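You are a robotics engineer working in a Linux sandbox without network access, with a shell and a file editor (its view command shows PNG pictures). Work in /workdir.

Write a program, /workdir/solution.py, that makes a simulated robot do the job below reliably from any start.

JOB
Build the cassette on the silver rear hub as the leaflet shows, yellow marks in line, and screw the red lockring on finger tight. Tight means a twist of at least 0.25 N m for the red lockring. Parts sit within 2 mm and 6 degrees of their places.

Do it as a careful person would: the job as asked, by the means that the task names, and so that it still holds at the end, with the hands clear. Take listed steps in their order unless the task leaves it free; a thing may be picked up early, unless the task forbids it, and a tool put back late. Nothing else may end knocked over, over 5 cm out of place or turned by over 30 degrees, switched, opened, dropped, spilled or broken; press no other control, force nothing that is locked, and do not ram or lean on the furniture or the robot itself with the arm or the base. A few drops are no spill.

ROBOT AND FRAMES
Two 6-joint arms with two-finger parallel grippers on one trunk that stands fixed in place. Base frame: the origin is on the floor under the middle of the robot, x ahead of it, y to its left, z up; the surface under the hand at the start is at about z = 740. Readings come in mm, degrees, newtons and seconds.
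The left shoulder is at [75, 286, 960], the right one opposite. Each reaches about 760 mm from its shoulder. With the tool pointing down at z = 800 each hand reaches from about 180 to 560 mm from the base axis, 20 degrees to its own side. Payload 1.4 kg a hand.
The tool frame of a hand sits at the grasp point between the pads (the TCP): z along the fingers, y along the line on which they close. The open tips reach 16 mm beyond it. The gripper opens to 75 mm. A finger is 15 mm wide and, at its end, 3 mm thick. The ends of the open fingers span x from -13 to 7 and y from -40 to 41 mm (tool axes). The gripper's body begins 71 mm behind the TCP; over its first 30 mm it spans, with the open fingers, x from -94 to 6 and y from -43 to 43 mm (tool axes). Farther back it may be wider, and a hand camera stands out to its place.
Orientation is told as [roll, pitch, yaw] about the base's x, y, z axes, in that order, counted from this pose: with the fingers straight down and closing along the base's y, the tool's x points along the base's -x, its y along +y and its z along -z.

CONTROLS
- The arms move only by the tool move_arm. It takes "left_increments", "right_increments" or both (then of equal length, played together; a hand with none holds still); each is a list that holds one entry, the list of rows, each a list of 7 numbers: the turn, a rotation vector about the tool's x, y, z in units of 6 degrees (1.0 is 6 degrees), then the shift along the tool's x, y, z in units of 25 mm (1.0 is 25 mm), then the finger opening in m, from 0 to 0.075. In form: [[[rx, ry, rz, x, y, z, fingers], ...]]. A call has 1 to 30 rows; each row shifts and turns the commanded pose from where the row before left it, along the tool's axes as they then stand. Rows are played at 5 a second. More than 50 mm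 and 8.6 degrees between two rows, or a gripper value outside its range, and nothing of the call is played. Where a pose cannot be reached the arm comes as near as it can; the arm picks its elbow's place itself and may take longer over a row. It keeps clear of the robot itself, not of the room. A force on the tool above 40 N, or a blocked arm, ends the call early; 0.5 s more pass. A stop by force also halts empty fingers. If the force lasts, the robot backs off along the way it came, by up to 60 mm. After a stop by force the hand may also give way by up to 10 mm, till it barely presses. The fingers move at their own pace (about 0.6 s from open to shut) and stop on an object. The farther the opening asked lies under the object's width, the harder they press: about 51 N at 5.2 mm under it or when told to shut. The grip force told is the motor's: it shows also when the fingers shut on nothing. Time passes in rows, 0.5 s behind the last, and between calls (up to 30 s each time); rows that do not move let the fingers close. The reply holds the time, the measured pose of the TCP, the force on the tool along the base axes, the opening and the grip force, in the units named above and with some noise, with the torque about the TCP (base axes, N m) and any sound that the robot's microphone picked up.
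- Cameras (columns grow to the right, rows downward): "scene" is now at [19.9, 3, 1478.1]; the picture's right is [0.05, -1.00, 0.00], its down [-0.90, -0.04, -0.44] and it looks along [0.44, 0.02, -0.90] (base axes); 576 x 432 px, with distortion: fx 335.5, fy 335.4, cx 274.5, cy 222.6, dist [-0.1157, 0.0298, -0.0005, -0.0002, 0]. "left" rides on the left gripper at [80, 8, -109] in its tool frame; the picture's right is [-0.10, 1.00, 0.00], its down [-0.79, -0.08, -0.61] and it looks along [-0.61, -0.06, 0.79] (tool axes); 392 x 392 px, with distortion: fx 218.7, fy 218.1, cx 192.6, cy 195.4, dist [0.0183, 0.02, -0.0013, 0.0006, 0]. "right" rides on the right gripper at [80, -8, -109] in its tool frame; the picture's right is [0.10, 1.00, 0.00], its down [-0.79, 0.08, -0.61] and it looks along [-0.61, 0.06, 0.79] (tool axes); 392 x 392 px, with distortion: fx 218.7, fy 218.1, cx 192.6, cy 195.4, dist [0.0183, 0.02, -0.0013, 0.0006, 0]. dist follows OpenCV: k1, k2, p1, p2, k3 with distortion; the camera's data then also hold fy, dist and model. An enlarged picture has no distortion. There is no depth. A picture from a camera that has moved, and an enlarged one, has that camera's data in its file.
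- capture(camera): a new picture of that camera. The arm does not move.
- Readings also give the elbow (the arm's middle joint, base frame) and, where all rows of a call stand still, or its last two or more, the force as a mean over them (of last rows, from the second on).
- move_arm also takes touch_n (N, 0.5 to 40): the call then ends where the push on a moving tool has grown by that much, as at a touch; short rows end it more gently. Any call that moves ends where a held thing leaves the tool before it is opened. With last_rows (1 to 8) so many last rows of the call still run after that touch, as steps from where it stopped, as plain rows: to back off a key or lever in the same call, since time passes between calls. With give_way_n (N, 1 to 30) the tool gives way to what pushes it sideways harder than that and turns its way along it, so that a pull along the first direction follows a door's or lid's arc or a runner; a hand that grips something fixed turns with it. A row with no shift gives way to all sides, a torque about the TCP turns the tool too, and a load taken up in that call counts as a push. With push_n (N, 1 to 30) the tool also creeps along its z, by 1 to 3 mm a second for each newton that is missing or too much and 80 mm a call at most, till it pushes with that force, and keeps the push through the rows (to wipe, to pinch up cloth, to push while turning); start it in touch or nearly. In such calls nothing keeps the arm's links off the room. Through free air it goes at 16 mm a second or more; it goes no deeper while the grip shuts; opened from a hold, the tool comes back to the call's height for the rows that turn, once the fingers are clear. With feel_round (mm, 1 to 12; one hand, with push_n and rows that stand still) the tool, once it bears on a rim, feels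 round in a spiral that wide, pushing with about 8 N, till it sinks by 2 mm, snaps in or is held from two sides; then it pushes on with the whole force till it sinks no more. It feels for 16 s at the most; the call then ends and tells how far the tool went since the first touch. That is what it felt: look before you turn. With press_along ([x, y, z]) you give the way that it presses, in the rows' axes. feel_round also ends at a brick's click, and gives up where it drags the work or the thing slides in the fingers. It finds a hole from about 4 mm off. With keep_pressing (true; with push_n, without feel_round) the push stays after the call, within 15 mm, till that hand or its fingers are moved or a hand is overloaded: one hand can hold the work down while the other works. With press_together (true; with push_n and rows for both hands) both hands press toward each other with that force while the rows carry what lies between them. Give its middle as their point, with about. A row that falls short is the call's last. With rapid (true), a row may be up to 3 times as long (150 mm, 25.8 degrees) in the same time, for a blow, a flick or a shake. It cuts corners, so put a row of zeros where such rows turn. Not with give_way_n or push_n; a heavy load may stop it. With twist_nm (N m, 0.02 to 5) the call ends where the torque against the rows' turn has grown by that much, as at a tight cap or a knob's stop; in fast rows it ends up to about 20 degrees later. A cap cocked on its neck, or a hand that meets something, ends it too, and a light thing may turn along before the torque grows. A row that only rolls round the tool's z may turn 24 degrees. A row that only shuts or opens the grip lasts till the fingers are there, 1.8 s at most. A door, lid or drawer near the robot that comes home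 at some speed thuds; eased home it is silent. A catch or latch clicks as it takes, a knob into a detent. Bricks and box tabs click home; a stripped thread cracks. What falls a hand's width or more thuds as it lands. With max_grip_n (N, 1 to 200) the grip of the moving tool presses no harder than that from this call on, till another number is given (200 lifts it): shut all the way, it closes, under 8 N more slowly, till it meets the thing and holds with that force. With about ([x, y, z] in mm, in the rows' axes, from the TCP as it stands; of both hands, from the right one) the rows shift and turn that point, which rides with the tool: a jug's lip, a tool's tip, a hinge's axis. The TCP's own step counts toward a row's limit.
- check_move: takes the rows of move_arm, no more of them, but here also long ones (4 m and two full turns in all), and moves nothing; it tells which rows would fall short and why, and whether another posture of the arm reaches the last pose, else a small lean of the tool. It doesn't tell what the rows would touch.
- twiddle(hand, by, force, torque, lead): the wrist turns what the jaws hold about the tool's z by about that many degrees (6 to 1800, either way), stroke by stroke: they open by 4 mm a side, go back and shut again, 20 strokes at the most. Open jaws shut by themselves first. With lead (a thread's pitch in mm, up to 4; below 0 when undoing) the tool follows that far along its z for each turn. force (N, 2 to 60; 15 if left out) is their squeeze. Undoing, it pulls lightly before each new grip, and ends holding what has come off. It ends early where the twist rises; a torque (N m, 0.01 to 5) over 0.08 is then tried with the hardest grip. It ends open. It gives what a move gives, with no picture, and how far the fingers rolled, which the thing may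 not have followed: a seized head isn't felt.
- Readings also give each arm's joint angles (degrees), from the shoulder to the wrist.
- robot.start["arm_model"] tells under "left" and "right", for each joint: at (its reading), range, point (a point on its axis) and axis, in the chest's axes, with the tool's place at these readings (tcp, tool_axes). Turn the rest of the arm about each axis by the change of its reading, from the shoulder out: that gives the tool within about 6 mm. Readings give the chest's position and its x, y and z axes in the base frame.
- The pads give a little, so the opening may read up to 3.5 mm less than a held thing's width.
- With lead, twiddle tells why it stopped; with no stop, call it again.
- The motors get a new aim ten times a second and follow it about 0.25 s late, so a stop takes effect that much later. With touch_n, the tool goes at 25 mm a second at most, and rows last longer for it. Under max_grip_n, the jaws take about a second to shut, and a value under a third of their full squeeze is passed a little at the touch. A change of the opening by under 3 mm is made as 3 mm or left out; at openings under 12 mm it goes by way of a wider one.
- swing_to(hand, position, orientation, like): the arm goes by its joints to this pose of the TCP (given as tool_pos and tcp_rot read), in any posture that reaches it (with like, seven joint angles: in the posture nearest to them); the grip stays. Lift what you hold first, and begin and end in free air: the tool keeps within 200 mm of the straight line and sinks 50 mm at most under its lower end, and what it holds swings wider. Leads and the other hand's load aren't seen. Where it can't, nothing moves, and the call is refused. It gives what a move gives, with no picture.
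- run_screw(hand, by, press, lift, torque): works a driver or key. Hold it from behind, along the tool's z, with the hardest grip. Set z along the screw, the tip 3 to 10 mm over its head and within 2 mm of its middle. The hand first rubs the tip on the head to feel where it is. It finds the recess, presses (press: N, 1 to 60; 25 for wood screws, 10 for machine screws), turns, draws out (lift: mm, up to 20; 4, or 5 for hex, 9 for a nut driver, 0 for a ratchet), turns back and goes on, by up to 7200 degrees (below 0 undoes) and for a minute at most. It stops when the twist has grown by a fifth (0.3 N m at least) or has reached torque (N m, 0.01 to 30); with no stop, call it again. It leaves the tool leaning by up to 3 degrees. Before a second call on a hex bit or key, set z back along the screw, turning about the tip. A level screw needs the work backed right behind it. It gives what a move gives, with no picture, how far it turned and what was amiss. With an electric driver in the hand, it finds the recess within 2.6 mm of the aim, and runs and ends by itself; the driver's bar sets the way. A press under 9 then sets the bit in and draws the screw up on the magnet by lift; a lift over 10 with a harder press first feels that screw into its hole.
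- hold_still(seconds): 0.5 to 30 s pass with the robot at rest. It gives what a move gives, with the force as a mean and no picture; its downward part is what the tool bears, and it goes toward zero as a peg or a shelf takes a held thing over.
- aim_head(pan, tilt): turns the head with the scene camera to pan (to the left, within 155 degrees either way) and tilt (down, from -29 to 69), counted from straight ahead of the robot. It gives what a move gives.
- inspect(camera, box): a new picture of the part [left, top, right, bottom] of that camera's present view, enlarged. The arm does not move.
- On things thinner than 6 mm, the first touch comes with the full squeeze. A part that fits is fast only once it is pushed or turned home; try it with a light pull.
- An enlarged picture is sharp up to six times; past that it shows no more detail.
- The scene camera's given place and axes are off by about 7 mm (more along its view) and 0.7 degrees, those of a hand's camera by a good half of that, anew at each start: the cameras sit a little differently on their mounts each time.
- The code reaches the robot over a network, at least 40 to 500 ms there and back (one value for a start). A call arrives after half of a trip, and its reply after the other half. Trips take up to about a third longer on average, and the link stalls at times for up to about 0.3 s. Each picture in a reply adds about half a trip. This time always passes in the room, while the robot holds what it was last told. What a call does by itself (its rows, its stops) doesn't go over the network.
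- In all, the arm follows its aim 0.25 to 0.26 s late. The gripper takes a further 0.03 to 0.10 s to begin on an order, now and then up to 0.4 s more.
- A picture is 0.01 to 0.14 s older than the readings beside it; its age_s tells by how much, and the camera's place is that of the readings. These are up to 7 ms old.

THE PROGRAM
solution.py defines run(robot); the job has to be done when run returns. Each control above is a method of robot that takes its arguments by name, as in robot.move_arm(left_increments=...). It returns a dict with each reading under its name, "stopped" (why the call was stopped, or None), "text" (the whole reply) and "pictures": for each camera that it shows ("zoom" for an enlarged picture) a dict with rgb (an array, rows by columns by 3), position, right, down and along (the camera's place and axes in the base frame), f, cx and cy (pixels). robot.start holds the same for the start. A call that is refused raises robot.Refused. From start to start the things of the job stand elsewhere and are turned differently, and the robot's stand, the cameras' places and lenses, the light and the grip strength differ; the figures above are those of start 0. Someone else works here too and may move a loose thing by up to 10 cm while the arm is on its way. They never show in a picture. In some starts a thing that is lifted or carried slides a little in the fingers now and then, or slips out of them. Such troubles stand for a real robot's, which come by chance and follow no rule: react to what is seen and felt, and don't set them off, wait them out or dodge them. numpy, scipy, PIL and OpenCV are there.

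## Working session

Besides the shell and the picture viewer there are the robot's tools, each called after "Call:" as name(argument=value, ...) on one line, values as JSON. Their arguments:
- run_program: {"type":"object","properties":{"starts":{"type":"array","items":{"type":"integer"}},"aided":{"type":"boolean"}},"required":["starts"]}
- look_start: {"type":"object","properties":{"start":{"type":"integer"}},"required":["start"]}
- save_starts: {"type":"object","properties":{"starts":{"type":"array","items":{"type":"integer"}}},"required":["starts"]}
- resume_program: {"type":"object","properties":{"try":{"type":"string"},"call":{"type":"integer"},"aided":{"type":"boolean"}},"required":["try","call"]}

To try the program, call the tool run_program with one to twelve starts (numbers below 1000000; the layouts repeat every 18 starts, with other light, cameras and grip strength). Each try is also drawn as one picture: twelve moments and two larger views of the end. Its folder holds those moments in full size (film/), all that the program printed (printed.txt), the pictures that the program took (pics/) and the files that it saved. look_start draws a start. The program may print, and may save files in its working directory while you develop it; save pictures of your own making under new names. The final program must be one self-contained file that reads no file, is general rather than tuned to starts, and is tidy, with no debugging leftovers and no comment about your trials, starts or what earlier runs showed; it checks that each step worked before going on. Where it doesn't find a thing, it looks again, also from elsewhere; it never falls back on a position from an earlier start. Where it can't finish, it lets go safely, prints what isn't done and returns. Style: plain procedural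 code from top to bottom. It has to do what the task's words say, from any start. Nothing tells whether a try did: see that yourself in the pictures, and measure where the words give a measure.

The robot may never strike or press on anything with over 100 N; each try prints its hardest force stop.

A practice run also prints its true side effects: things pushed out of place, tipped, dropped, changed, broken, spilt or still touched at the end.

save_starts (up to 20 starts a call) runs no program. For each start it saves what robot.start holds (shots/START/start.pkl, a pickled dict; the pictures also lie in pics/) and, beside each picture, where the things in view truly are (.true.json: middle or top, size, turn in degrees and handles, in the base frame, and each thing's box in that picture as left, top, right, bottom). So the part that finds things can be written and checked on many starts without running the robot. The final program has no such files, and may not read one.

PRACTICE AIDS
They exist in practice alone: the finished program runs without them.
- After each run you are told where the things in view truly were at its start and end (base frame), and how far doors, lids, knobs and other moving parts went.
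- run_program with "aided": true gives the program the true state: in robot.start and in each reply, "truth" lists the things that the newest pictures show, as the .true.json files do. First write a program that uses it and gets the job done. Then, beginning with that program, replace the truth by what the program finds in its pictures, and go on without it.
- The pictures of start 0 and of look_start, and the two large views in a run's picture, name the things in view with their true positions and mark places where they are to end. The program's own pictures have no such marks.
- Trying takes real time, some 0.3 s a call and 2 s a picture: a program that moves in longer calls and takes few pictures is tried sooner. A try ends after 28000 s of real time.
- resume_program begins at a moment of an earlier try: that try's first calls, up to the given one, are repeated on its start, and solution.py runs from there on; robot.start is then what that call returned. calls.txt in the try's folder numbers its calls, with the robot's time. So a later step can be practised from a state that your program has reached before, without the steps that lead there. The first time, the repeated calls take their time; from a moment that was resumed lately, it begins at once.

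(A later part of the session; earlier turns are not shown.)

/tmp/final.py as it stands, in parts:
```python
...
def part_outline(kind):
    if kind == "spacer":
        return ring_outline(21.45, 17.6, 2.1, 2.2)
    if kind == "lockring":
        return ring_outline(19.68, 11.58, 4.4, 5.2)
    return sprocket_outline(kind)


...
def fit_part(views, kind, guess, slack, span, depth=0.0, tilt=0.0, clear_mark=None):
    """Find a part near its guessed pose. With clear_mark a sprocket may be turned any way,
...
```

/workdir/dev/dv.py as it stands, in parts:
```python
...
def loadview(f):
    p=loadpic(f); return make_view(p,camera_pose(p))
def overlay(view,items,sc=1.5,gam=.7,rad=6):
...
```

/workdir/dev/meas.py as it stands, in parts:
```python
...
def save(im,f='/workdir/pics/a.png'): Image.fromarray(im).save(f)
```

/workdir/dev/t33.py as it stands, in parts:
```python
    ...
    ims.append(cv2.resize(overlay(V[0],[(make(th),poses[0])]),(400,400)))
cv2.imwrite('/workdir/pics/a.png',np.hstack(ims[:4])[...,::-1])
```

Call:
run_program(starts=[212,213,214,215,216,217,218,219,220,221,222,223])

```text
start 212: the program ran to its end; ended at 1728 s after 809 calls; force stops 0; side effects: none; picture: runs/058_start212/film.png
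truly, at the start (base frame, mm): twenty-eight-tooth sprocket middle [550.0, 270.0, 770.0], turned -78.0 degrees; black spacer ring middle [375.0, -180.0, 772.0], turned -90.0 degrees; twenty-four-tooth sprocket middle [555.0, 115.0, 770.0], turned -105.0 degrees; black spacer ring middle [375.0, -255.0, 772.0], turned -90.0 degrees; twenty-one-tooth sprocket middle [390.0, 280.0, 770.0], turned -70.0 degrees; black spacer ring middle [375.0, -330.0, 772.0], turned -90.0 degrees; nineteen-tooth sprocket middle [405.0, 155.0, 770.0], turned -98.0 degrees; black spacer ring middle [460.0, -180.0, 772.0], turned -90.0 degrees; seventeen-tooth sprocket middle [565.0, -195.0, 770.0], turned -76.0 degrees; black spacer ring middle [460.0, -255.0, 772.0], turned -90.0 degrees; fifteen-tooth sprocket middle [390.0, 45.0, 770.0], turned -108.0 degrees; black spacer ring middle [460.0, -330.0, 772.0], turned -90.0 degrees; eleven-tooth sprocket middle [570.0, -298.0, 771.0], turned -102.0 degrees; red lockring middle [425.0, -405.0, 766.0], turned -90.0 degrees; cassette job board middle [475.0, -55.0, 756.0], turned -90.0 degrees; silver rear hub middle [535.0, -55.0, 819.0], turned -90.0 degrees
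truly, at the end (base frame, mm): twenty-eight-tooth sprocket middle [535.0, -55.0, 848.0], turned -90.0 degrees; twenty-four-tooth sprocket middle [535.0, -55.0, 853.0], turned -91.0 degrees; twenty-one-tooth sprocket middle [535.0, -55.0, 857.0], turned -91.0 degrees; black spacer ring middle [535.0, -55.0, 874.0], turned -90.0 degrees; nineteen-tooth sprocket middle [535.0, -55.0, 862.0], turned -91.0 degrees; seventeen-tooth sprocket middle [535.0, -55.0, 867.0], turned -91.0 degrees; fifteen-tooth sprocket middle [535.0, -55.0, 871.0], turned -91.0 degrees; thirteen-tooth sprocket middle [535.0, -55.0, 876.0], turned -91.0 degrees; eleven-tooth sprocket middle [535.0, -55.0, 879.0], turned -91.0 degrees; red lockring middle [535.0, -55.0, 881.0], turned -147.0 degrees
The cassette is built and the lockring is tight.

start 213: the program ran to its end; ended at 1906 s after 946 calls; force stops 0; side effects: none; picture: runs/058_start213/film.png
truly, at the start (base frame, mm): twenty-eight-tooth sprocket middle [450.0, 270.0, 770.0], turned -78.0 degrees; black spacer ring middle [275.0, -180.0, 772.0], turned -90.0 degrees; twenty-four-tooth sprocket middle [455.0, 115.0, 770.0], turned -105.0 degrees; black spacer ring middle [275.0, -255.0, 772.0], turned -90.0 degrees; twenty-one-tooth sprocket middle [290.0, 280.0, 770.0], turned -70.0 degrees; black spacer ring middle [275.0, -330.0, 772.0], turned -90.0 degrees; nineteen-tooth sprocket middle [305.0, 155.0, 770.0], turned -98.0 degrees; black spacer ring middle [360.0, -180.0, 772.0], turned -90.0 degrees; seventeen-tooth sprocket middle [465.0, -195.0, 770.0], turned -76.0 degrees; black spacer ring middle [360.0, -255.0, 772.0], turned -90.0 degrees; fifteen-tooth sprocket middle [290.0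, 45.0, 770.0], turned -108.0 degrees; black spacer ring middle [360.0, -330.0, 772.0], turned -90.0 degrees; thirteen-tooth sprocket middle [470.0, -390.0, 770.0], turned -81.0 degrees; eleven-tooth sprocket middle [470.0, -298.0, 771.0], turned -102.0 degrees; red lockring middle [325.0, -405.0, 766.0], turned -90.0 degrees; cassette job board middle [375.0, -55.0, 756.0], turned -90.0 degrees
truly, at the end (base frame, mm): twenty-eight-tooth sprocket middle [435.0, -54.0, 848.0], turned -90.0 degrees; black spacer ring middle [435.0, -54.0, 855.0], turned -89.0 degrees; twenty-four-tooth sprocket middle [435.0, -54.0, 853.0], turned -91.0 degrees; black spacer ring middle [435.0, -54.0, 864.0], turned -92.0 degrees; twenty-one-tooth sprocket middle [435.0, -54.0, 857.0], turned -91.0 degrees; nineteen-tooth sprocket middle [435.0, -54.0, 862.0], turned -91.0 degrees; black spacer ring middle [435.0, -54.0, 850.0], turned -89.0 degrees; seventeen-tooth sprocket middle [435.0, -54.0, 867.0], turned -91.0 degrees; black spacer ring middle [435.0, -54.0, 860.0], turned -90.0 degrees; fifteen-tooth sprocket middle [435.0, -54.0, 871.0], turned -91.0 degrees; black spacer ring middle [435.0, -54.0, 869.0], turned -90.0 degrees; thirteen-tooth sprocket middle [435.0, -54.0, 876.0], turned -91.0 degrees; eleven-tooth sprocket middle [435.0, -54.0, 879.0], turned -91.0 degrees; red lockring middle [435.0, -54.0, 881.0], turned -150.0 degrees
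Looking again, because the 11-tooth sprocket doesn't go onto the splines.
The cassette is built and the lockring is tight.

start 214: the program ran to its end; ended at 1621 s after 789 calls; force stops 0; side effects: none; picture: runs/058_start214/film.png
truly, at the start (base frame, mm): twenty-eight-tooth sprocket middle [500.0, 220.0, 770.0], turned -78.0 degrees; black spacer ring middle [325.0, -230.0, 772.0], turned -90.0 degrees; twenty-four-tooth sprocket middle [505.0, 65.0, 770.0], turned -105.0 degrees; black spacer ring middle [325.0, -305.0, 772.0], turned -90.0 degrees; twenty-one-tooth sprocket middle [340.0, 230.0, 770.0], turned -70.0 degrees; black spacer ring middle [325.0, -380.0, 772.0], turned -90.0 degrees; nineteen-tooth sprocket middle [355.0, 105.0, 770.0], turned -98.0 degrees; black spacer ring middle [410.0, -230.0, 772.0], turned -90.0 degrees; seventeen-tooth sprocket middle [515.0, -245.0, 770.0], turned -76.0 degrees; black spacer ring middle [410.0, -305.0, 772.0], turned -90.0 degrees; fifteen-tooth sprocket middle [340.0, -5.0, 770.0], turned -108.0 degrees; black spacer ring middle [410.0, -380.0, 772.0], turned -90.0 degrees; thirteen-tooth sprocket middle [520.0, -440.0, 770.0], turned -81.0 degrees; eleven-tooth sprocket middle [520.0, -348.0, 771.0], turned -102.0 degrees; red lockring middle [375.0, -455.0, 766.0], turned -90.0 degrees; cassette job board middle [425.0, -105.0, 756.0], turned -90.0 degrees
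truly, at the end (base frame, mm): twenty-eight-tooth sprocket middle [485.0, -104.0, 848.0], turned -90.0 degrees; black spacer ring middle [485.0, -104.0, 855.0], turned -92.0 degrees; twenty-four-tooth sprocket middle [485.0, -104.0, 853.0], turned -91.0 degrees; twenty-one-tooth sprocket middle [485.0, -104.0, 857.0], turned -91.0 degrees; nineteen-tooth sprocket middle [485.0, -104.0, 862.0], turned -91.0 degrees; black spacer ring middle [485.0, -104.0, 850.0], turned -91.0 degrees; seventeen-tooth sprocket middle [485.0, -104.0, 867.0], turned -91.0 degrees; black spacer ring middle [485.0, -104.0, 860.0], turned -92.0 degrees; fifteen-tooth sprocket middle [485.0, -104.0, 871.0], turned -91.0 degrees; thirteen-tooth sprocket middle [485.0, -104.0, 876.0], turned -91.0 degrees; eleven-tooth sprocket middle [485.0, -104.0, 879.0], turned -91.0 degrees; red lockring middle [485.0, -104.0, 881.0], turned -150.0 degrees
The cassette is built and the lockring is tight.

start 215: the program ran to its end; ended at 1521 s after 780 calls; force stops 0; side effects: none; picture: runs/058_start215/film.png
truly, at the start (base frame, mm): twenty-eight-tooth sprocket middle [550.0, 320.0, 770.0], turned -78.0 degrees; black spacer ring middle [375.0, -130.0, 772.0], turned -90.0 degrees; twenty-four-tooth sprocket middle [555.0, 165.0, 770.0], turned -105.0 degrees; black spacer ring middle [375.0, -205.0, 772.0], turned -90.0 degrees; twenty-one-tooth sprocket middle [390.0, 330.0, 770.0], turned -70.0 degrees; black spacer ring middle [375.0, -280.0, 772.0], turned -90.0 degrees; nineteen-tooth sprocket middle [405.0, 205.0, 770.0], turned -98.0 degrees; black spacer ring middle [460.0, -130.0, 772.0], turned -90.0 degrees; seventeen-tooth sprocket middle [565.0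, -145.0, 770.0], turned -76.0 degrees; black spacer ring middle [460.0, -205.0, 772.0], turned -90.0 degrees; fifteen-tooth sprocket middle [390.0, 95.0, 770.0], turned -108.0 degrees; black spacer ring middle [460.0, -280.0, 772.0], turned -90.0 degrees; thirteen-tooth sprocket middle [570.0, -340.0, 770.0], turned -81.0 degrees; eleven-tooth sprocket middle [570.0, -248.0, 771.0], turned -102.0 degrees; red lockring middle [425.0, -355.0, 766.0], turned -90.0 degrees; cassette job board middle [475.0, -5.0, 756.0], turned -90.0 degrees
truly, at the end (base frame, mm): twenty-eight-tooth sprocket middle [535.0, -5.0, 848.0], turned -90.0 degrees; black spacer ring middle [535.0, -5.0, 855.0], turned -89.0 degrees; twenty-four-tooth sprocket middle [535.0, -5.0, 853.0], turned -90.0 degrees; black spacer ring middle [535.0, -5.0, 864.0], turned -85.0 degrees; twenty-one-tooth sprocket middle [535.0, -5.0, 857.0], turned -91.0 degrees; black spacer ring middle [535.0, -5.0, 874.0], turned -89.0 degrees; nineteen-tooth sprocket middle [535.0, -5.0, 862.0], turned -91.0 degrees; black spacer ring middle [535.0, -5.0, 850.0], turned -89.0 degrees; seventeen-tooth sprocket middle [535.0, -5.0, 867.0], turned -91.0 degrees; black spacer ring middle [535.0, -5.0, 860.0], turned -89.0 degrees; fifteen-tooth sprocket middle [535.0, -5.0, 871.0], turned -91.0 degrees; black spacer ring middle [535.0, -5.0, 869.0], turned -89.0 degrees; thirteen-tooth sprocket middle [535.0, -5.0, 876.0], turned -91.0 degrees; eleven-tooth sprocket middle [535.0, -5.0, 879.0], turned -91.0 degrees; red lockring middle [535.0, -5.0, 881.0], turned -150.0 degrees
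The cassette is built and the lockring is tight.

start 216: the program ran to its end; ended at 1806 s after 823 calls; force stops 0; side effects: none; picture: runs/058_start216/film.png
truly, at the start (base frame, mm): twenty-eight-tooth sprocket middle [450.0, 320.0, 770.0], turned -78.0 degrees; black spacer ring middle [275.0, -130.0, 772.0], turned -90.0 degrees; twenty-four-tooth sprocket middle [455.0, 165.0, 770.0], turned -105.0 degrees; black spacer ring middle [275.0, -205.0, 772.0], turned -90.0 degrees; twenty-one-tooth sprocket middle [290.0, 330.0, 770.0], turned -70.0 degrees; black spacer ring middle [275.0, -280.0, 772.0], turned -90.0 degrees; nineteen-tooth sprocket middle [305.0, 205.0, 770.0], turned -98.0 degrees; black spacer ring middle [360.0, -130.0, 772.0], turned -90.0 degrees; seventeen-tooth sprocket middle [465.0, -145.0, 770.0], turned -76.0 degrees; black spacer ring middle [360.0, -205.0, 772.0], turned -90.0 degrees; fifteen-tooth sprocket middle [290.0, 95.0, 770.0], turned -108.0 degrees; black spacer ring middle [360.0, -280.0, 772.0], turned -90.0 degrees; thirteen-tooth sprocket middle [470.0, -340.0, 770.0], turned -81.0 degrees; eleven-tooth sprocket middle [470.0, -248.0, 771.0], turned -102.0 degrees; red lockring middle [325.0, -355.0, 766.0], turned -90.0 degrees; cassette job board middle [375.0, -5.0, 756.0], turned -90.0 degrees
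truly, at the end (base frame, mm): twenty-eight-tooth sprocket middle [436.0, -5.0, 848.0], turned -90.0 degrees; black spacer ring middle [435.0, -5.0, 855.0], turned -91.0 degrees; twenty-four-tooth sprocket middle [436.0, -5.0, 853.0], turned -91.0 degrees; black spacer ring middle [435.0, -5.0, 864.0], turned -91.0 degrees; twenty-one-tooth sprocket middle [436.0, -5.0, 857.0], turned -91.0 degrees; black spacer ring middle [436.0, -5.0, 874.0], turned -92.0 degrees; nineteen-tooth sprocket middle [435.0, -5.0, 862.0], turned -91.0 degrees; black spacer ring middle [435.0, -5.0, 850.0], turned -90.0 degrees; seventeen-tooth sprocket middle [435.0, -5.0, 867.0], turned -91.0 degrees; black spacer ring middle [436.0, -5.0, 860.0], turned -91.0 degrees; fifteen-tooth sprocket middle [435.0, -5.0, 871.0], turned -91.0 degrees; black spacer ring middle [435.0, -5.0, 869.0], turned -91.0 degrees; thirteen-tooth sprocket middle [436.0, -5.0, 876.0], turned -91.0 degrees; eleven-tooth sprocket middle [435.0, -5.0, 879.0], turned -91.0 degrees; red lockring middle [435.0, -5.0, 881.0], turned -148.0 degrees
The cassette is built and the lockring is tight.

start 217: the program ran to its end; ended at 1549 s after 818 calls; force stops 0; side effects: none; picture: runs/058_start217/film.png
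truly, at the start (base frame, mm): twenty-eight-tooth sprocket middle [500.0, 320.0, 770.0], turned -78.0 degrees; black spacer ring middle [325.0, -130.0, 772.0], turned -90.0 degrees; twenty-four-tooth sprocket middle [505.0, 165.0, 770.0], turned -105.0 degrees; black spacer ring middle [325.0, -205.0, 772.0], turned -90.0 degrees; twenty-one-tooth sprocket middle [340.0, 330.0, 770.0], turned -70.0 degrees; black spacer ring middle [325.0, -280.0, 772.0], turned -90.0 degrees; nineteen-tooth sprocket middle [355.0, 205.0, 770.0], turned -98.0 degrees; black spacer ring middle [410.0, -130.0, 772.0], turned -90.0 degrees; seventeen-tooth sprocket middle [515.0, -145.0, 770.0], turned -76.0 degrees; black spacer ring middle [410.0, -205.0, 772.0], turned -90.0 degrees; fifteen-tooth sprocket middle [340.0, 95.0, 770.0], turned -108.0 degrees; black spacer ring middle [410.0, -280.0, 772.0], turned -90.0 degrees; thirteen-tooth sprocket middle [520.0, -340.0, 770.0], turned -81.0 degrees; eleven-tooth sprocket middle [520.0, -248.0, 771.0], turned -102.0 degrees; red lockring middle [375.0, -355.0, 766.0], turned -90.0 degrees; cassette job board middle [425.0, -5.0, 756.0], turned -90.0 degrees
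truly, at the end (base frame, mm): twenty-eight-tooth sprocket middle [485.0, -5.0, 848.0], turned -90.0 degrees; black spacer ring middle [485.0, -5.0, 855.0], turned -91.0 degrees; twenty-four-tooth sprocket middle [485.0, -5.0, 853.0], turned -91.0 degrees; black spacer ring middle [485.0, -5.0, 864.0], turned -91.0 degrees; twenty-one-tooth sprocket middle [485.0, -5.0, 857.0], turned -91.0 degrees; black spacer ring middle [485.0, -5.0, 874.0], turned -91.0 degrees; nineteen-tooth sprocket middle [485.0, -5.0, 862.0], turned -91.0 degrees; black spacer ring middle [485.0, -5.0, 850.0], turned -90.0 degrees; seventeen-tooth sprocket middle [485.0, -5.0, 867.0], turned -91.0 degrees; black spacer ring middle [485.0, -5.0, 860.0], turned -91.0 degrees; fifteen-tooth sprocket middle [485.0, -5.0, 871.0], turned -91.0 degrees; black spacer ring middle [485.0, -5.0, 869.0], turned -91.0 degrees; thirteen-tooth sprocket middle [485.0, -5.0, 876.0], turned -91.0 degrees; eleven-tooth sprocket middle [485.0, -5.0, 879.0], turned -91.0 degrees; red lockring middle [485.0, -5.0, 881.0], turned -141.0 degrees
The cassette is built and the lockring is tight.

start 218: the program ran to its end; ended at 1469 s after 763 calls; force stops 0; side effects: none; picture: runs/058_start218/film.png
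truly, at the start (base frame, mm): twenty-eight-tooth sprocket middle [450.0, 270.0, 770.0], turned -78.0 degrees; black spacer ring middle [275.0, -180.0, 772.0], turned -90.0 degrees; twenty-four-tooth sprocket middle [455.0, 115.0, 770.0], turned -105.0 degrees; black spacer ring middle [275.0, -255.0, 772.0], turned -90.0 degrees; twenty-one-tooth sprocket middle [290.0, 280.0, 770.0], turned -70.0 degrees; black spacer ring middle [275.0, -330.0, 772.0], turned -90.0 degrees; nineteen-tooth sprocket middle [305.0, 155.0, 770.0], turned -98.0 degrees; black spacer ring middle [360.0, -180.0, 772.0], turned -90.0 degrees; seventeen-tooth sprocket middle [465.0, -195.0, 770.0], turned -76.0 degrees; black spacer ring middle [360.0, -255.0, 772.0], turned -90.0 degrees; fifteen-tooth sprocket middle [290.0, 45.0, 770.0], turned -108.0 degrees; black spacer ring middle [360.0, -330.0, 772.0], turned -90.0 degrees; thirteen-tooth sprocket middle [470.0, -390.0, 770.0], turned -81.0 degrees; eleven-tooth sprocket middle [470.0, -298.0, 771.0], turned -102.0 degrees; red lockring middle [325.0, -405.0, 766.0], turned -90.0 degrees; cassette job board middle [375.0, -55.0, 756.0], turned -90.0 degrees
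truly, at the end (base frame, mm): twenty-eight-tooth sprocket middle [435.0, -55.0, 848.0], turned -90.0 degrees; black spacer ring middle [435.0, -54.0, 855.0], turned -89.0 degrees; twenty-four-tooth sprocket middle [435.0, -55.0, 853.0], turned -90.0 degrees; black spacer ring middle [435.0, -55.0, 864.0], turned -90.0 degrees; twenty-one-tooth sprocket middle [435.0, -55.0, 857.0], turned -91.0 degrees; nineteen-tooth sprocket middle [435.0, -54.0, 862.0], turned -91.0 degrees; black spacer ring middle [435.0, -54.0, 850.0], turned -87.0 degrees; seventeen-tooth sprocket middle [435.0, -54.0, 867.0], turned -91.0 degrees; black spacer ring middle [435.0, -54.0, 860.0], turned -88.0 degrees; fifteen-tooth sprocket middle [435.0, -55.0, 871.0], turned -91.0 degrees; black spacer ring middle [435.0, -54.0, 869.0], turned -90.0 degrees; thirteen-tooth sprocket middle [435.0, -54.0, 876.0], turned -91.0 degrees; eleven-tooth sprocket middle [435.0, -54.0, 879.0], turned -91.0 degrees; red lockring middle [435.0, -54.0, 881.0], turned -147.0 degrees
The cassette is built and the lockring is tight.

start 219: the program ran to its end; ended at 1392 s after 1009 calls; force stops 0; side effects: none; picture: runs/058_start219/film.png
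truly, at the start (base frame, mm): twenty-eight-tooth sprocket middle [500.0, 420.0, 770.0], turned -78.0 degrees; black spacer ring middle [325.0, -30.0, 772.0], turned -90.0 degrees; twenty-four-tooth sprocket middle [505.0, 265.0, 770.0], turned -105.0 degrees; black spacer ring middle [325.0, -105.0, 772.0], turned -90.0 degrees; twenty-one-tooth sprocket middle [340.0, 430.0, 770.0], turned -70.0 degrees; black spacer ring middle [325.0, -180.0, 772.0], turned -90.0 degrees; nineteen-tooth sprocket middle [355.0, 305.0, 770.0], turned -98.0 degrees; black spacer ring middle [410.0, -30.0, 772.0], turned -90.0 degrees; seventeen-tooth sprocket middle [515.0, -45.0, 770.0], turned -76.0 degrees; black spacer ring middle [410.0, -105.0, 772.0], turned -90.0 degrees; fifteen-tooth sprocket middle [340.0, 195.0, 770.0], turned -108.0 degrees; black spacer ring middle [410.0, -180.0, 772.0], turned -90.0 degrees; thirteen-tooth sprocket middle [520.0, -240.0, 770.0], turned -81.0 degrees; eleven-tooth sprocket middle [520.0, -148.0, 771.0], turned -102.0 degrees; red lockring middle [375.0, -255.0, 766.0], turned -90.0 degrees; cassette job board middle [425.0, 95.0, 756.0], turned -90.0 degrees
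truly, at the end (base frame, mm): twenty-eight-tooth sprocket middle [485.0, 95.0, 848.0], turned -90.0 degrees; black spacer ring middle [325.0, -30.0, 772.0], turned -90.0 degrees; twenty-four-tooth sprocket middle [485.0, 95.0, 853.0], turned -90.0 degrees; twenty-one-tooth sprocket middle [485.0, 95.0, 857.0], turned -90.0 degrees; nineteen-tooth sprocket middle [485.0, 95.0, 862.0], turned -90.0 degrees; black spacer ring middle [485.0, 95.0, 850.0], turned -91.0 degrees; seventeen-tooth sprocket middle [485.0, 95.0, 867.0], turned -90.0 degrees; black spacer ring middle [485.0, 95.0, 855.0], turned -90.0 degrees; fifteen-tooth sprocket middle [485.0, 95.0, 871.0], turned -90.0 degrees; thirteen-tooth sprocket middle [520.0, -240.0, 770.0], turned -81.0 degrees; eleven-tooth sprocket middle [520.0, -148.0, 771.0], turned -102.0 degrees; red lockring middle [375.0, -255.0, 766.0], turned -90.0 degrees
Looking again, because the spacer can't be found.
Looking again, because the fallen spacer can't be made out.
Looking again, because the fallen spacer can't be made out.
Looking again, because the fallen spacer can't be made out.
Looking again, because the fallen spacer can't be made out.
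Looking again, because the fallen spacer can't be made out.
Looking again, because the fallen spacer can't be made out.
Stopped, because the fallen spacer can't be made out. Not done: putting on the spacer, putting on the 13-tooth sprocket, putting on the 11-tooth sprocket, putting on the lockring, tightening the lockring.

start 220: the program ran to its end; ended at 1771 s after 765 calls; force stops 0; side effects: none; picture: runs/058_start220/film.png
truly, at the start (base frame, mm): twenty-eight-tooth sprocket middle [450.0, 370.0, 770.0], turned -78.0 degrees; black spacer ring middle [275.0, -80.0, 772.0], turned -90.0 degrees; twenty-four-tooth sprocket middle [455.0, 215.0, 770.0], turned -105.0 degrees; black spacer ring middle [275.0, -155.0, 772.0], turned -90.0 degrees; twenty-one-tooth sprocket middle [290.0, 380.0, 770.0], turned -70.0 degrees; black spacer ring middle [275.0, -230.0, 772.0], turned -90.0 degrees; nineteen-tooth sprocket middle [305.0, 255.0, 770.0], turned -98.0 degrees; black spacer ring middle [360.0, -80.0, 772.0], turned -90.0 degrees; seventeen-tooth sprocket middle [465.0, -95.0, 770.0], turned -76.0 degrees; black spacer ring middle [360.0, -155.0, 772.0], turned -90.0 degrees; fifteen-tooth sprocket middle [290.0, 145.0, 770.0], turned -108.0 degrees; black spacer ring middle [360.0, -230.0, 772.0], turned -90.0 degrees; thirteen-tooth sprocket middle [470.0, -290.0, 770.0], turned -81.0 degrees; eleven-tooth sprocket middle [470.0, -198.0, 771.0], turned -102.0 degrees; red lockring middle [325.0, -305.0, 766.0], turned -90.0 degrees; cassette job board middle [375.0, 45.0, 756.0], turned -90.0 degrees
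truly, at the end (base frame, mm): twenty-eight-tooth sprocket middle [435.0, 46.0, 848.0], turned -90.0 degrees; black spacer ring middle [435.0, 45.0, 855.0], turned -90.0 degrees; twenty-four-tooth sprocket middle [435.0, 45.0, 853.0], turned -90.0 degrees; black spacer ring middle [435.0, 46.0, 864.0], turned -91.0 degrees; twenty-one-tooth sprocket middle [435.0, 45.0, 857.0], turned -91.0 degrees; black spacer ring middle [435.0, 46.0, 874.0], turned -90.0 degrees; nineteen-tooth sprocket middle [435.0, 45.0, 862.0], turned -91.0 degrees; black spacer ring middle [435.0, 45.0, 850.0], turned -94.0 degrees; seventeen-tooth sprocket middle [435.0, 45.0, 867.0], turned -91.0 degrees; black spacer ring middle [435.0, 45.0, 860.0], turned -92.0 degrees; fifteen-tooth sprocket middle [435.0, 45.0, 871.0], turned -91.0 degrees; black spacer ring middle [435.0, 46.0, 869.0], turned -95.0 degrees; thirteen-tooth sprocket middle [435.0, 45.0, 876.0], turned -91.0 degrees; eleven-tooth sprocket middle [435.0, 45.0, 879.0], turned -91.0 degrees; red lockring middle [435.0, 45.0, 881.0], turned -164.0 degrees
The cassette is built and the lockring is tight.

start 221: the program ran to its end; ended at 1518 s after 811 calls; force stops 0; side effects: none; picture: runs/058_start221/film.png
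truly, at the start (base frame, mm): twenty-eight-tooth sprocket middle [450.0, 320.0, 770.0], turned -78.0 degrees; black spacer ring middle [275.0, -130.0, 772.0], turned -90.0 degrees; twenty-four-tooth sprocket middle [455.0, 165.0, 770.0], turned -105.0 degrees; black spacer ring middle [275.0, -205.0, 772.0], turned -90.0 degrees; twenty-one-tooth sprocket middle [290.0, 330.0, 770.0], turned -70.0 degrees; black spacer ring middle [275.0, -280.0, 772.0], turned -90.0 degrees; nineteen-tooth sprocket middle [305.0, 205.0, 770.0], turned -98.0 degrees; black spacer ring middle [360.0, -130.0, 772.0], turned -90.0 degrees; seventeen-tooth sprocket middle [465.0, -145.0, 770.0], turned -76.0 degrees; black spacer ring middle [360.0, -205.0, 772.0], turned -90.0 degrees; fifteen-tooth sprocket middle [290.0, 95.0, 770.0], turned -108.0 degrees; black spacer ring middle [360.0, -280.0, 772.0], turned -90.0 degrees; thirteen-tooth sprocket middle [470.0, -340.0, 770.0], turned -81.0 degrees; eleven-tooth sprocket middle [470.0, -248.0, 771.0], turned -102.0 degrees; red lockring middle [325.0, -355.0, 766.0], turned -90.0 degrees; cassette job board middle [375.0, -5.0, 756.0], turned -90.0 degrees
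truly, at the end (base frame, mm): twenty-eight-tooth sprocket middle [435.0, -5.0, 848.0], turned -90.0 degrees; black spacer ring middle [436.0, -5.0, 855.0], turned -91.0 degrees; twenty-four-tooth sprocket middle [436.0, -5.0, 853.0], turned -91.0 degrees; black spacer ring middle [436.0, -5.0, 864.0], turned -91.0 degrees; twenty-one-tooth sprocket middle [436.0, -5.0, 857.0], turned -91.0 degrees; nineteen-tooth sprocket middle [436.0, -5.0, 862.0], turned -91.0 degrees; black spacer ring middle [436.0, -5.0, 850.0], turned -91.0 degrees; seventeen-tooth sprocket middle [436.0, -5.0, 867.0], turned -91.0 degrees; black spacer ring middle [436.0, -5.0, 860.0], turned -91.0 degrees; fifteen-tooth sprocket middle [436.0, -5.0, 871.0], turned -91.0 degrees; black spacer ring middle [436.0, -5.0, 869.0], turned -91.0 degrees; thirteen-tooth sprocket middle [436.0, -5.0, 876.0], turned -91.0 degrees; eleven-tooth sprocket middle [436.0, -5.0, 879.0], turned -91.0 degrees; red lockring middle [436.0, -5.0, 881.0], turned -151.0 degrees
The cassette is built and the lockring is tight.

start 222: the program ran to its end; ended at 1528 s after 786 calls; force stops 0; side effects: none; picture: runs/058_start222/film.png
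truly, at the start (base frame, mm): twenty-eight-tooth sprocket middle [550.0, 270.0, 770.0], turned -78.0 degrees; black spacer ring middle [375.0, -180.0, 772.0], turned -90.0 degrees; twenty-four-tooth sprocket middle [555.0, 115.0, 770.0], turned -105.0 degrees; black spacer ring middle [375.0, -255.0, 772.0], turned -90.0 degrees; twenty-one-tooth sprocket middle [390.0, 280.0, 770.0], turned -70.0 degrees; black spacer ring middle [375.0, -330.0, 772.0], turned -90.0 degrees; nineteen-tooth sprocket middle [405.0, 155.0, 770.0], turned -98.0 degrees; black spacer ring middle [460.0, -180.0, 772.0], turned -90.0 degrees; seventeen-tooth sprocket middle [565.0, -195.0, 770.0], turned -76.0 degrees; black spacer ring middle [460.0, -255.0, 772.0], turned -90.0 degrees; fifteen-tooth sprocket middle [390.0, 45.0, 770.0], turned -108.0 degrees; black spacer ring middle [460.0, -330.0, 772.0], turned -90.0 degrees; eleven-tooth sprocket middle [570.0, -298.0, 771.0], turned -102.0 degrees; red lockring middle [425.0, -405.0, 766.0], turned -90.0 degrees; cassette job board middle [475.0, -55.0, 756.0], turned -90.0 degrees; silver rear hub middle [535.0, -55.0, 819.0], turned -90.0 degrees
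truly, at the end (base frame, mm): twenty-eight-tooth sprocket middle [535.0, -55.0, 848.0], turned -90.0 degrees; twenty-four-tooth sprocket middle [535.0, -55.0, 853.0], turned -90.0 degrees; twenty-one-tooth sprocket middle [535.0, -55.0, 857.0], turned -91.0 degrees; black spacer ring middle [535.0, -55.0, 874.0], turned -86.0 degrees; nineteen-tooth sprocket middle [535.0, -55.0, 862.0], turned -91.0 degrees; seventeen-tooth sprocket middle [535.0, -55.0, 867.0], turned -91.0 degrees; fifteen-tooth sprocket middle [535.0, -55.0, 871.0], turned -90.0 degrees; thirteen-tooth sprocket middle [535.0, -55.0, 876.0], turned -91.0 degrees; eleven-tooth sprocket middle [535.0, -55.0, 879.0], turned -91.0 degrees; red lockring middle [535.0, -55.0, 881.0], turned -146.0 degrees
The cassette is built and the lockring is tight.

start 223: the program ran to its end; ended at 1454 s after 725 calls; force stops 0; side effects: none; picture: runs/058_start223/film.png
truly, at the start (base frame, mm): twenty-eight-tooth sprocket middle [500.0, 270.0, 770.0], turned -78.0 degrees; black spacer ring middle [325.0, -180.0, 772.0], turned -90.0 degrees; twenty-four-tooth sprocket middle [505.0, 115.0, 770.0], turned -105.0 degrees; black spacer ring middle [325.0, -255.0, 772.0], turned -90.0 degrees; twenty-one-tooth sprocket middle [340.0, 280.0, 770.0], turned -70.0 degrees; black spacer ring middle [325.0, -330.0, 772.0], turned -90.0 degrees; nineteen-tooth sprocket middle [355.0, 155.0, 770.0], turned -98.0 degrees; black spacer ring middle [410.0, -180.0, 772.0], turned -90.0 degrees; seventeen-tooth sprocket middle [515.0, -195.0, 770.0], turned -76.0 degrees; black spacer ring middle [410.0, -255.0, 772.0], turned -90.0 degrees; fifteen-tooth sprocket middle [340.0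, 45.0, 770.0], turned -108.0 degrees; black spacer ring middle [410.0, -330.0, 772.0], turned -90.0 degrees; thirteen-tooth sprocket middle [520.0, -390.0, 770.0], turned -81.0 degrees; eleven-tooth sprocket middle [520.0, -298.0, 771.0], turned -102.0 degrees; red lockring middle [375.0, -405.0, 766.0], turned -90.0 degrees; cassette job board middle [425.0, -55.0, 756.0], turned -90.0 degrees
truly, at the end (base frame, mm): twenty-eight-tooth sprocket middle [485.0, -55.0, 848.0], turned -90.0 degrees; black spacer ring middle [485.0, -55.0, 855.0], turned -89.0 degrees; twenty-four-tooth sprocket middle [485.0, -55.0, 853.0], turned -91.0 degrees; black spacer ring middle [485.0, -55.0, 864.0], turned -91.0 degrees; twenty-one-tooth sprocket middle [485.0, -55.0, 857.0], turned -91.0 degrees; nineteen-tooth sprocket middle [485.0, -55.0, 862.0], turned -91.0 degrees; black spacer ring middle [485.0, -55.0, 850.0], turned -90.0 degrees; seventeen-tooth sprocket middle [485.0, -55.0, 867.0], turned -91.0 degrees; black spacer ring middle [485.0, -55.0, 860.0], turned -90.0 degrees; fifteen-tooth sprocket middle [485.0, -55.0, 871.0], turned -91.0 degrees; black spacer ring middle [485.0, -55.0, 869.0], turned -90.0 degrees; thirteen-tooth sprocket middle [485.0, -55.0, 876.0], turned -91.0 degrees; eleven-tooth sprocket middle [485.0, -55.0, 879.0], turned -91.0 degrees; red lockring middle [485.0, -55.0, 881.0], turned -139.0 degrees
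The cassette is built and the lockring is tight.
```

```bash
cd /workdir && cp solution.py dev/solution_058.py && rm -rf dev/src_v9 && cp -r dev/src dev/src_v9; ls runs/058_start219 | head; ls runs/058_start219/pics | wc -l; head -70 runs/058_start219/calls.txt | cut -c1-150
```

```text
calls.txt
film
film.png
pics
printed.txt
solution.py
1568
1 3.9 s move_arm
2 7.5 s move_arm
3 9.9 s move_arm
4 13.6 s move_arm
5 13.7 s inspect
6 13.9 s inspect
7 14.6 s inspect
8 14.7 s inspect
9 16.5 s aim_head
10 16.6 s capture
11 16.8 s inspect
12 17.1 s inspect
13 17.3 s inspect
14 17.6 s inspect
15 17.8 s inspect
16 18.0 s inspect
17 18.2 s inspect
18 18.4 s inspect
19 18.7 s inspect
20 19.4 s inspect
21 20.0 s inspect
22 20.6 s inspect
23 21.1 s inspect
24 21.7 s inspect
25 22.2 s inspect
26 22.8 s inspect
27 23.4 s inspect
28 23.7 s inspect
29 24.1 s inspect
30 24.4 s inspect
31 24.7 s inspect
32 24.9 s inspect
33 25.2 s inspect
34 25.5 s inspect
35 25.7 s inspect
36 26.0 s inspect
37 27.4 s aim_head
38 27.6 s capture
39 27.7 s inspect
40 28.0 s inspect
41 28.2 s inspect
42 28.4 s inspect
43 28.6 s inspect
44 28.9 s inspect
45 29.1 s inspect
46 29.3 s inspect
47 29.5 s inspect
48 30.2 s inspect
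49 30.8 s inspect
50 31.4 s inspect
51 32.0 s inspect
52 32.6 s inspect
53 33.1 s inspect
54 33.6 s inspect
55 34.1 s inspect
56 34.5 s inspect
57 34.9 s inspect
58 35.2 s inspect
59 35.5 s inspect
60 35.8 s inspect
61 36.1 s inspect
62 36.4 s inspect
63 36.6 s inspect
64 36.9 s inspect
65 38.5 s aim_head
66 38.6 s capture
67 38.9 s inspect
68 39.1 s inspect
69 39.4 s inspect
70 39.6 s inspect
```

View /workdir/runs/058_start219/film.png

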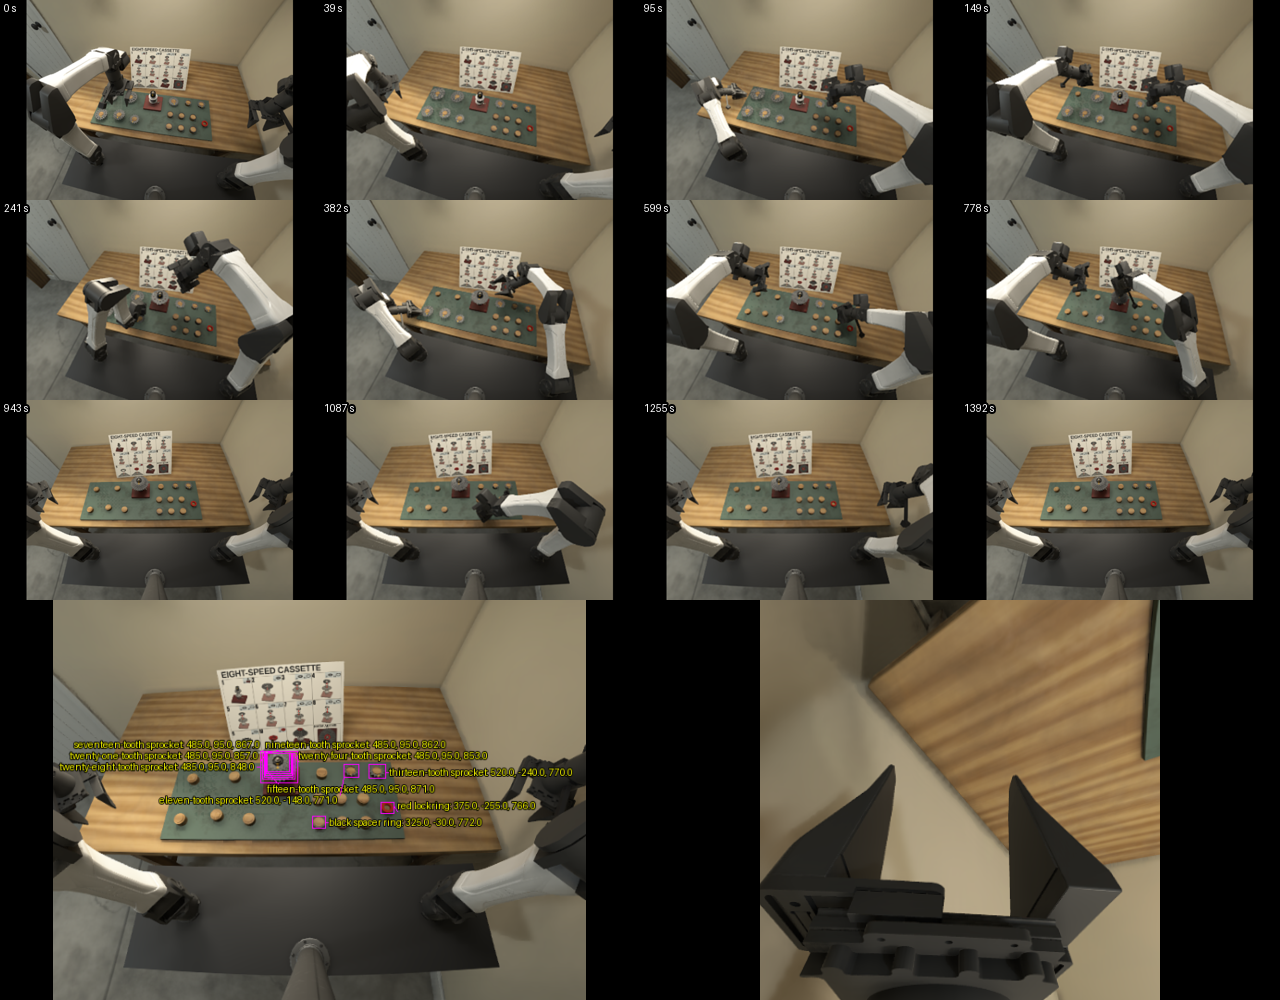

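```bash
cd /workdir && ls runs/058_start219/pics | head -120 | tr '\n' ' '; cat runs/058_start219/pics/$(ls runs/058_start219/pics | grep json | sed -n 30p); cat dev/fake.py; cat dev/dv.py
```

```text
000_left.json 000_left.png 000_right.json 000_right.png 000_scene.json 000_scene.png 007_zoom.json 007_zoom.png 008_zoom.json 008_zoom.png 009_zoom.json 009_zoom.png 010_zoom.json 010_zoom.png 012_scene.json 012_scene.png 013_zoom.json 013_zoom.png 014_zoom.json 014_zoom.png 015_zoom.json 015_zoom.png 016_zoom.json 016_zoom.png 017_zoom.json 017_zoom.png 018_zoom.json 018_zoom.png 019_zoom.json 019_zoom.png 020_zoom.json 020_zoom.png 021_zoom.json 021_zoom.png 022_zoom.json 022_zoom.png 023_zoom.json 023_zoom.png 024_zoom.json 024_zoom.png 025_zoom.json 025_zoom.png 026_zoom.json 026_zoom.png 028_zoom.json 028_zoom.png 029_zoom.json 029_zoom.png 030_zoom.json 030_zoom.png 031_zoom.json 031_zoom.png 032_zoom.json 032_zoom.png 033_zoom.json 033_zoom.png 034_zoom.json 034_zoom.png 035_zoom.json 035_zoom.png 036_zoom.json 036_zoom.png 037_zoom.json 037_zoom.png 038_zoom.json 038_zoom.png 039_zoom.json 039_zoom.png 042_scene.json 042_scene.png 043_zoom.json 043_zoom.png 044_zoom.json 044_zoom.png 045_zoom.json 045_zoom.png 046_zoom.json 046_zoom.png 047_zoom.json 047_zoom.png 048_zoom.json 048_zoom.png 049_zoom.json 049_zoom.png 050_zoom.json 050_zoom.png 051_zoom.json 051_zoom.png 052_zoom.json 052_zoom.png 053_zoom.json 053_zoom.png 054_zoom.json 054_zoom.png 055_zoom.json 055_zoom.png 056_zoom.json 056_zoom.png 058_zoom.json 058_zoom.png 059_zoom.json 059_zoom.png 060_zoom.json 060_zoom.png 061_zoom.json 061_zoom.png 062_zoom.json 062_zoom.png 063_zoom.json 063_zoom.png 064_zoom.json 064_zoom.png 065_zoom.json 065_zoom.png 066_zoom.json 066_zoom.png 067_zoom.json 067_zoom.png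 068_zoom.json 068_zoom.png {"position": [22.3, -0.1, 1480.2], "right": [-0.0013, -1.0, 0.0], "down": [-0.8822, 0.0012, -0.4709], "along": [0.4709, -0.0006, -0.8822], "f": 1556.4, "cx": 215.8, "cy": 263.8, "age_s": 0.033}LAY={28:(15,325,-78),24:(20,170,-105),21:(-145,335,-70),19:(-130,210,-98),15:(-145,100,-108),17:(30,-140,-76),11:(35,-243,-102),13:(35,-335,-81)}
HUBS=[(435,-5),(485,-5),(435,-55),(485,95),(435,45),(535,-55),(485,-55),(535,45),(535,-5),(485,-105),(435,95)]
def fake(hub):
    b=new_bench(SimpleNamespace(start=pickle.load(open('shots/0/start.pkl','rb'))))
    b.hub=(np.array([*hub,880.]),about('z',180)); H=np.array([*hub,0.])
    b.parts=[SimpleNamespace(kind=N,pose=(H+(x,y,773.8 if N==11 else 770.8),about('z',a-90))) for N,(x,y,a) in LAY.items()]
    b.parts+=[SimpleNamespace(kind='spacer',pose=(H+(x,y,773.8),about('z',180))) for x in(-75,-160) for y in(-125,-200,-275)]
    b.parts+=[SimpleNamespace(kind='lockring',pose=(H+(-110,-350,771),about('z',180)))]
    b.floor=749
    return b
import sys,glob,json,pickle,time
sys.path.insert(0,'/workdir/dev')
for f in sorted(glob.glob('/workdir/dev/src/*.py')): exec(compile(open(f).read(),f,'exec'))
from plot import panel,grid
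from PIL import Image
np.set_printoptions(precision=2,suppress=True,linewidth=180)
def loadpic(f):
    p=json.load(open(f.replace('.png','.json')))
    p={k:(np.array(v) if isinstance(v,list) else v) for k,v in p.items()}
    p['rgb']=np.array(Image.open(f).convert('RGB')); return p
def loadview(f):
    p=loadpic(f); return make_view(p,camera_pose(p))
def overlay(view,items,sc=1.5,gam=.7,rad=6):
    im=cv2.resize(((view['image']/255.)**gam*255).astype(np.uint8),None,fx=sc,fy=sc,interpolation=cv2.INTER_CUBIC)
    for outline,pose in items:
        P,u,n,w=projected_edges(view,outline,pose)
        if not len(P): continue
        o,s=nearest_edges(view,u,n,1.5)
        for a,b,c in zip(u,o,s):
            cv2.circle(im,tuple(int(round((v+.5)*sc*8-4)) for v in a),rad,(0,255,0) if abs(b)<.8 and c>.3 else (255,0,0),-1,cv2.LINE_AA,3)
    return im
def fit_shape(views,poses,make,th,free,slack,reaches=(3,2,1.5,1.5)):
    """alternate: linearised joint fit of shape and poses"""
    th=dict(th); poses=list(poses)
    for reach in reaches:
        rows=[];nv=len(views);nf=len(free)
        for j,(v,p) in enumerate(zip(views,poses)):
            eye=(v['pose'][0]-p[0])@p[1]; E=make(th)(eye)
            X=E[:,:3]@p[1].T+p[0]; u=project(v,X); t=project(v,X+.01*E[:,3:6]@p[1].T)-u; n=unit(t[:,::-1]*[1,-1]+1e-12)
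            ok=in_picture(v,u,3)&(E[:,6]>0)
            o,s=nearest_edges(v,u,n,reach)
            pull=np.column_stack([((project(v,X+d)-u)*n).sum(1)*100 for d in np.eye(3)*.01])
            J=np.zeros((len(X),nf+6*nv)); J[:,nf+6*j:nf+6*j+6]=np.c_[pull,np.radians(np.cross(X-p[0],pull))]
            for k,key in enumerate(free):
                t2=dict(th);t2[key]+=1e-6; E2=make(t2)(eye)
                J[:,k]=(((E2[:,:3]-E[:,:3])@p[1].T)*pull).sum(1)*1e6
            rows.append(np.c_[J,o,s*E[:,6]][ok])
        A=np.vstack(rows);J,o,w=A[:,:-2],A[:,-2],A[:,-1];x=np.zeros(J.shape[1])
        K=np.diag(np.r_[np.ones(nf)*.3,np.tile(1/np.array(slack,float)**2,nv)])
        for sp in np.geomspace(reach,.4,8):
            W=J.T*(w/(1+((o-J@x)/sp)**2)**1.5); x=np.linalg.solve(W@J+K,W@o)
        for k,key in enumerate(free): th[key]=float(th[key]+x[k])
        poses=[(p[0]+x[nf+6*j:][:3],turn(x[nf+6*j+3:][:3])@p[1]) for j,p in enumerate(poses)]
    print({k:round(v,2) for k,v in th.items()},'share',round(float((w*(abs(o-J@x)<.8)).sum()/w.sum()),2))
    return th,poses
def loadfit(run,n):
    R=sorted(glob.glob(f'/workdir/runs/{run}*'))[0]
    v,im,poses=pickle.load(open(f'{R}/fit_{n:03d}.pkl','rb')); v['image']=im.astype(np.float32); v['hidden']=None; return v,poses[0] if poses else None
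def loadcp(run,name):
    import zlib,base64
    R=sorted(glob.glob(f'/workdir/runs/{run}*'))[0]
    return pickle.loads(zlib.decompress(base64.b64decode(open(f'{R}/cp_{name}.txt').read())))[0]
def note(*a): pass
```

```bash
cd /workdir && cat > /tmp/a219.py <<'EOF'
exec(open('/workdir/dev/dv.py').read())
R='runs/058_start219/pics/'
ims=[]
for n in list(range(31,40))+list(range(61,70))+list(range(90,99)):
    try: v=loadview(R+'%03d_zoom.png'%n)
    except Exception as e: continue
    eye=v['pose'][0]; c=v['pose'][1]@np.r_[(np.array(v['image'].shape[1::-1])/2-v['centre'])/v['f'],1]
    p=eye+c*(773-eye[2])/c[2]
    pose,share=fit_part([v],'spacer',(p,np.eye(3)),[20,20,5,1,1,30],13,5,0,-np.inf)
    print(n,p,pose[0],round(share,2))
    im=overlay(v,[(part_outline('spacer'),pose)],sc=.55,rad=4); cv2.putText(im,'%d %.2f'%(n,share),(3,15),0,.5,(255,255,0),1); ims.append(im)
h,w=ims[0].shape[:2]
ims=[cv2.resize(i,(w,h)) for i in ims]
while len(ims)%5: ims.append(ims[0]*0)
Image.fromarray(np.vstack([np.hstack(ims[i:i+5]) for i in range(0,len(ims),5)])).save('pics/a.png')
EOF
python3 /tmp/a219.py
```

```text
31 [ 392.84 -269.9   773.  ] [ 393.77 -268.71  772.61] 0.28
32 [ 430.26 -193.48  773.  ] [ 431.   -190.9   775.11] 0.64
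33 [ 430.21 -115.39  773.  ] [ 430.63 -113.92  774.27] 0.67
34 [ 341.02 -192.17  773.  ] [ 342.84 -190.84  775.61] 0.67
35 [427.21 -38.41 773.  ] [429.63 -36.87 774.39] 0.7
36 [ 670.2  -123.48  773.  ] [ 673.27 -120.79  772.98] 0.2
37 [207.5  389.31 773.  ] [213.18 379.25 772.84] 0.16
38 [ 337.93 -117.7   773.  ] [ 341.73 -113.85  776.14] 0.67
39 [288.8 460.8 773. ] [289.84 459.8  773.02] 0.17
61 [ 386.93 -271.36  773.  ] [ 387.94 -271.29  773.89] 0.22
62 [ 424.83 -194.53  773.  ] [ 426.85 -193.39  774.51] 0.68
63 [420.93 -39.72 773.  ] [425.79 -39.76 773.09] 0.72
64 [ 422.3  -117.77  773.  ] [ 425.86 -116.51  774.47] 0.7
65 [ 334.   -194.96  773.  ] [ 338.95 -193.22  775.16] 0.6
66 [286.54 453.06 773.  ] [288.16 451.94 772.91] 0.18
67 [ 662.43 -123.31  773.  ] [ 663.21 -122.75  772.75] 0.22
68 [ 333.57 -118.88  773.  ] [ 338.1  -116.34  775.35] 0.7
69 [ 291.95 -132.02  773.  ] [ 291.31 -131.88  773.18] 0.16
90 [ 547.82 -160.58  773.  ] [ 543.01 -159.32  772.49] 0.34
91 [ 390.23 -269.9   773.  ] [ 393.73 -266.77  772.81] 0.29
92 [ 428.63 -194.16  773.  ] [ 431.42 -189.35  775.22] 0.67
93 [ 339.46 -193.31  773.  ] [ 343.11 -188.62  775.76] 0.62
94 [ 429.07 -116.65  773.  ] [ 430.54 -112.2   775.52] 0.74
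95 [428.58 -37.72 773.  ] [430.47 -35.23 774.95] 0.71
96 [208.7  402.09 773.  ] [213.97 398.81 772.62] 0.12
97 [ 671.83 -122.71  773.  ] [ 669.8  -117.34  772.51] 0.24
98 [291.05 463.27 773.  ] [292.19 463.79 773.19] 0.2
```

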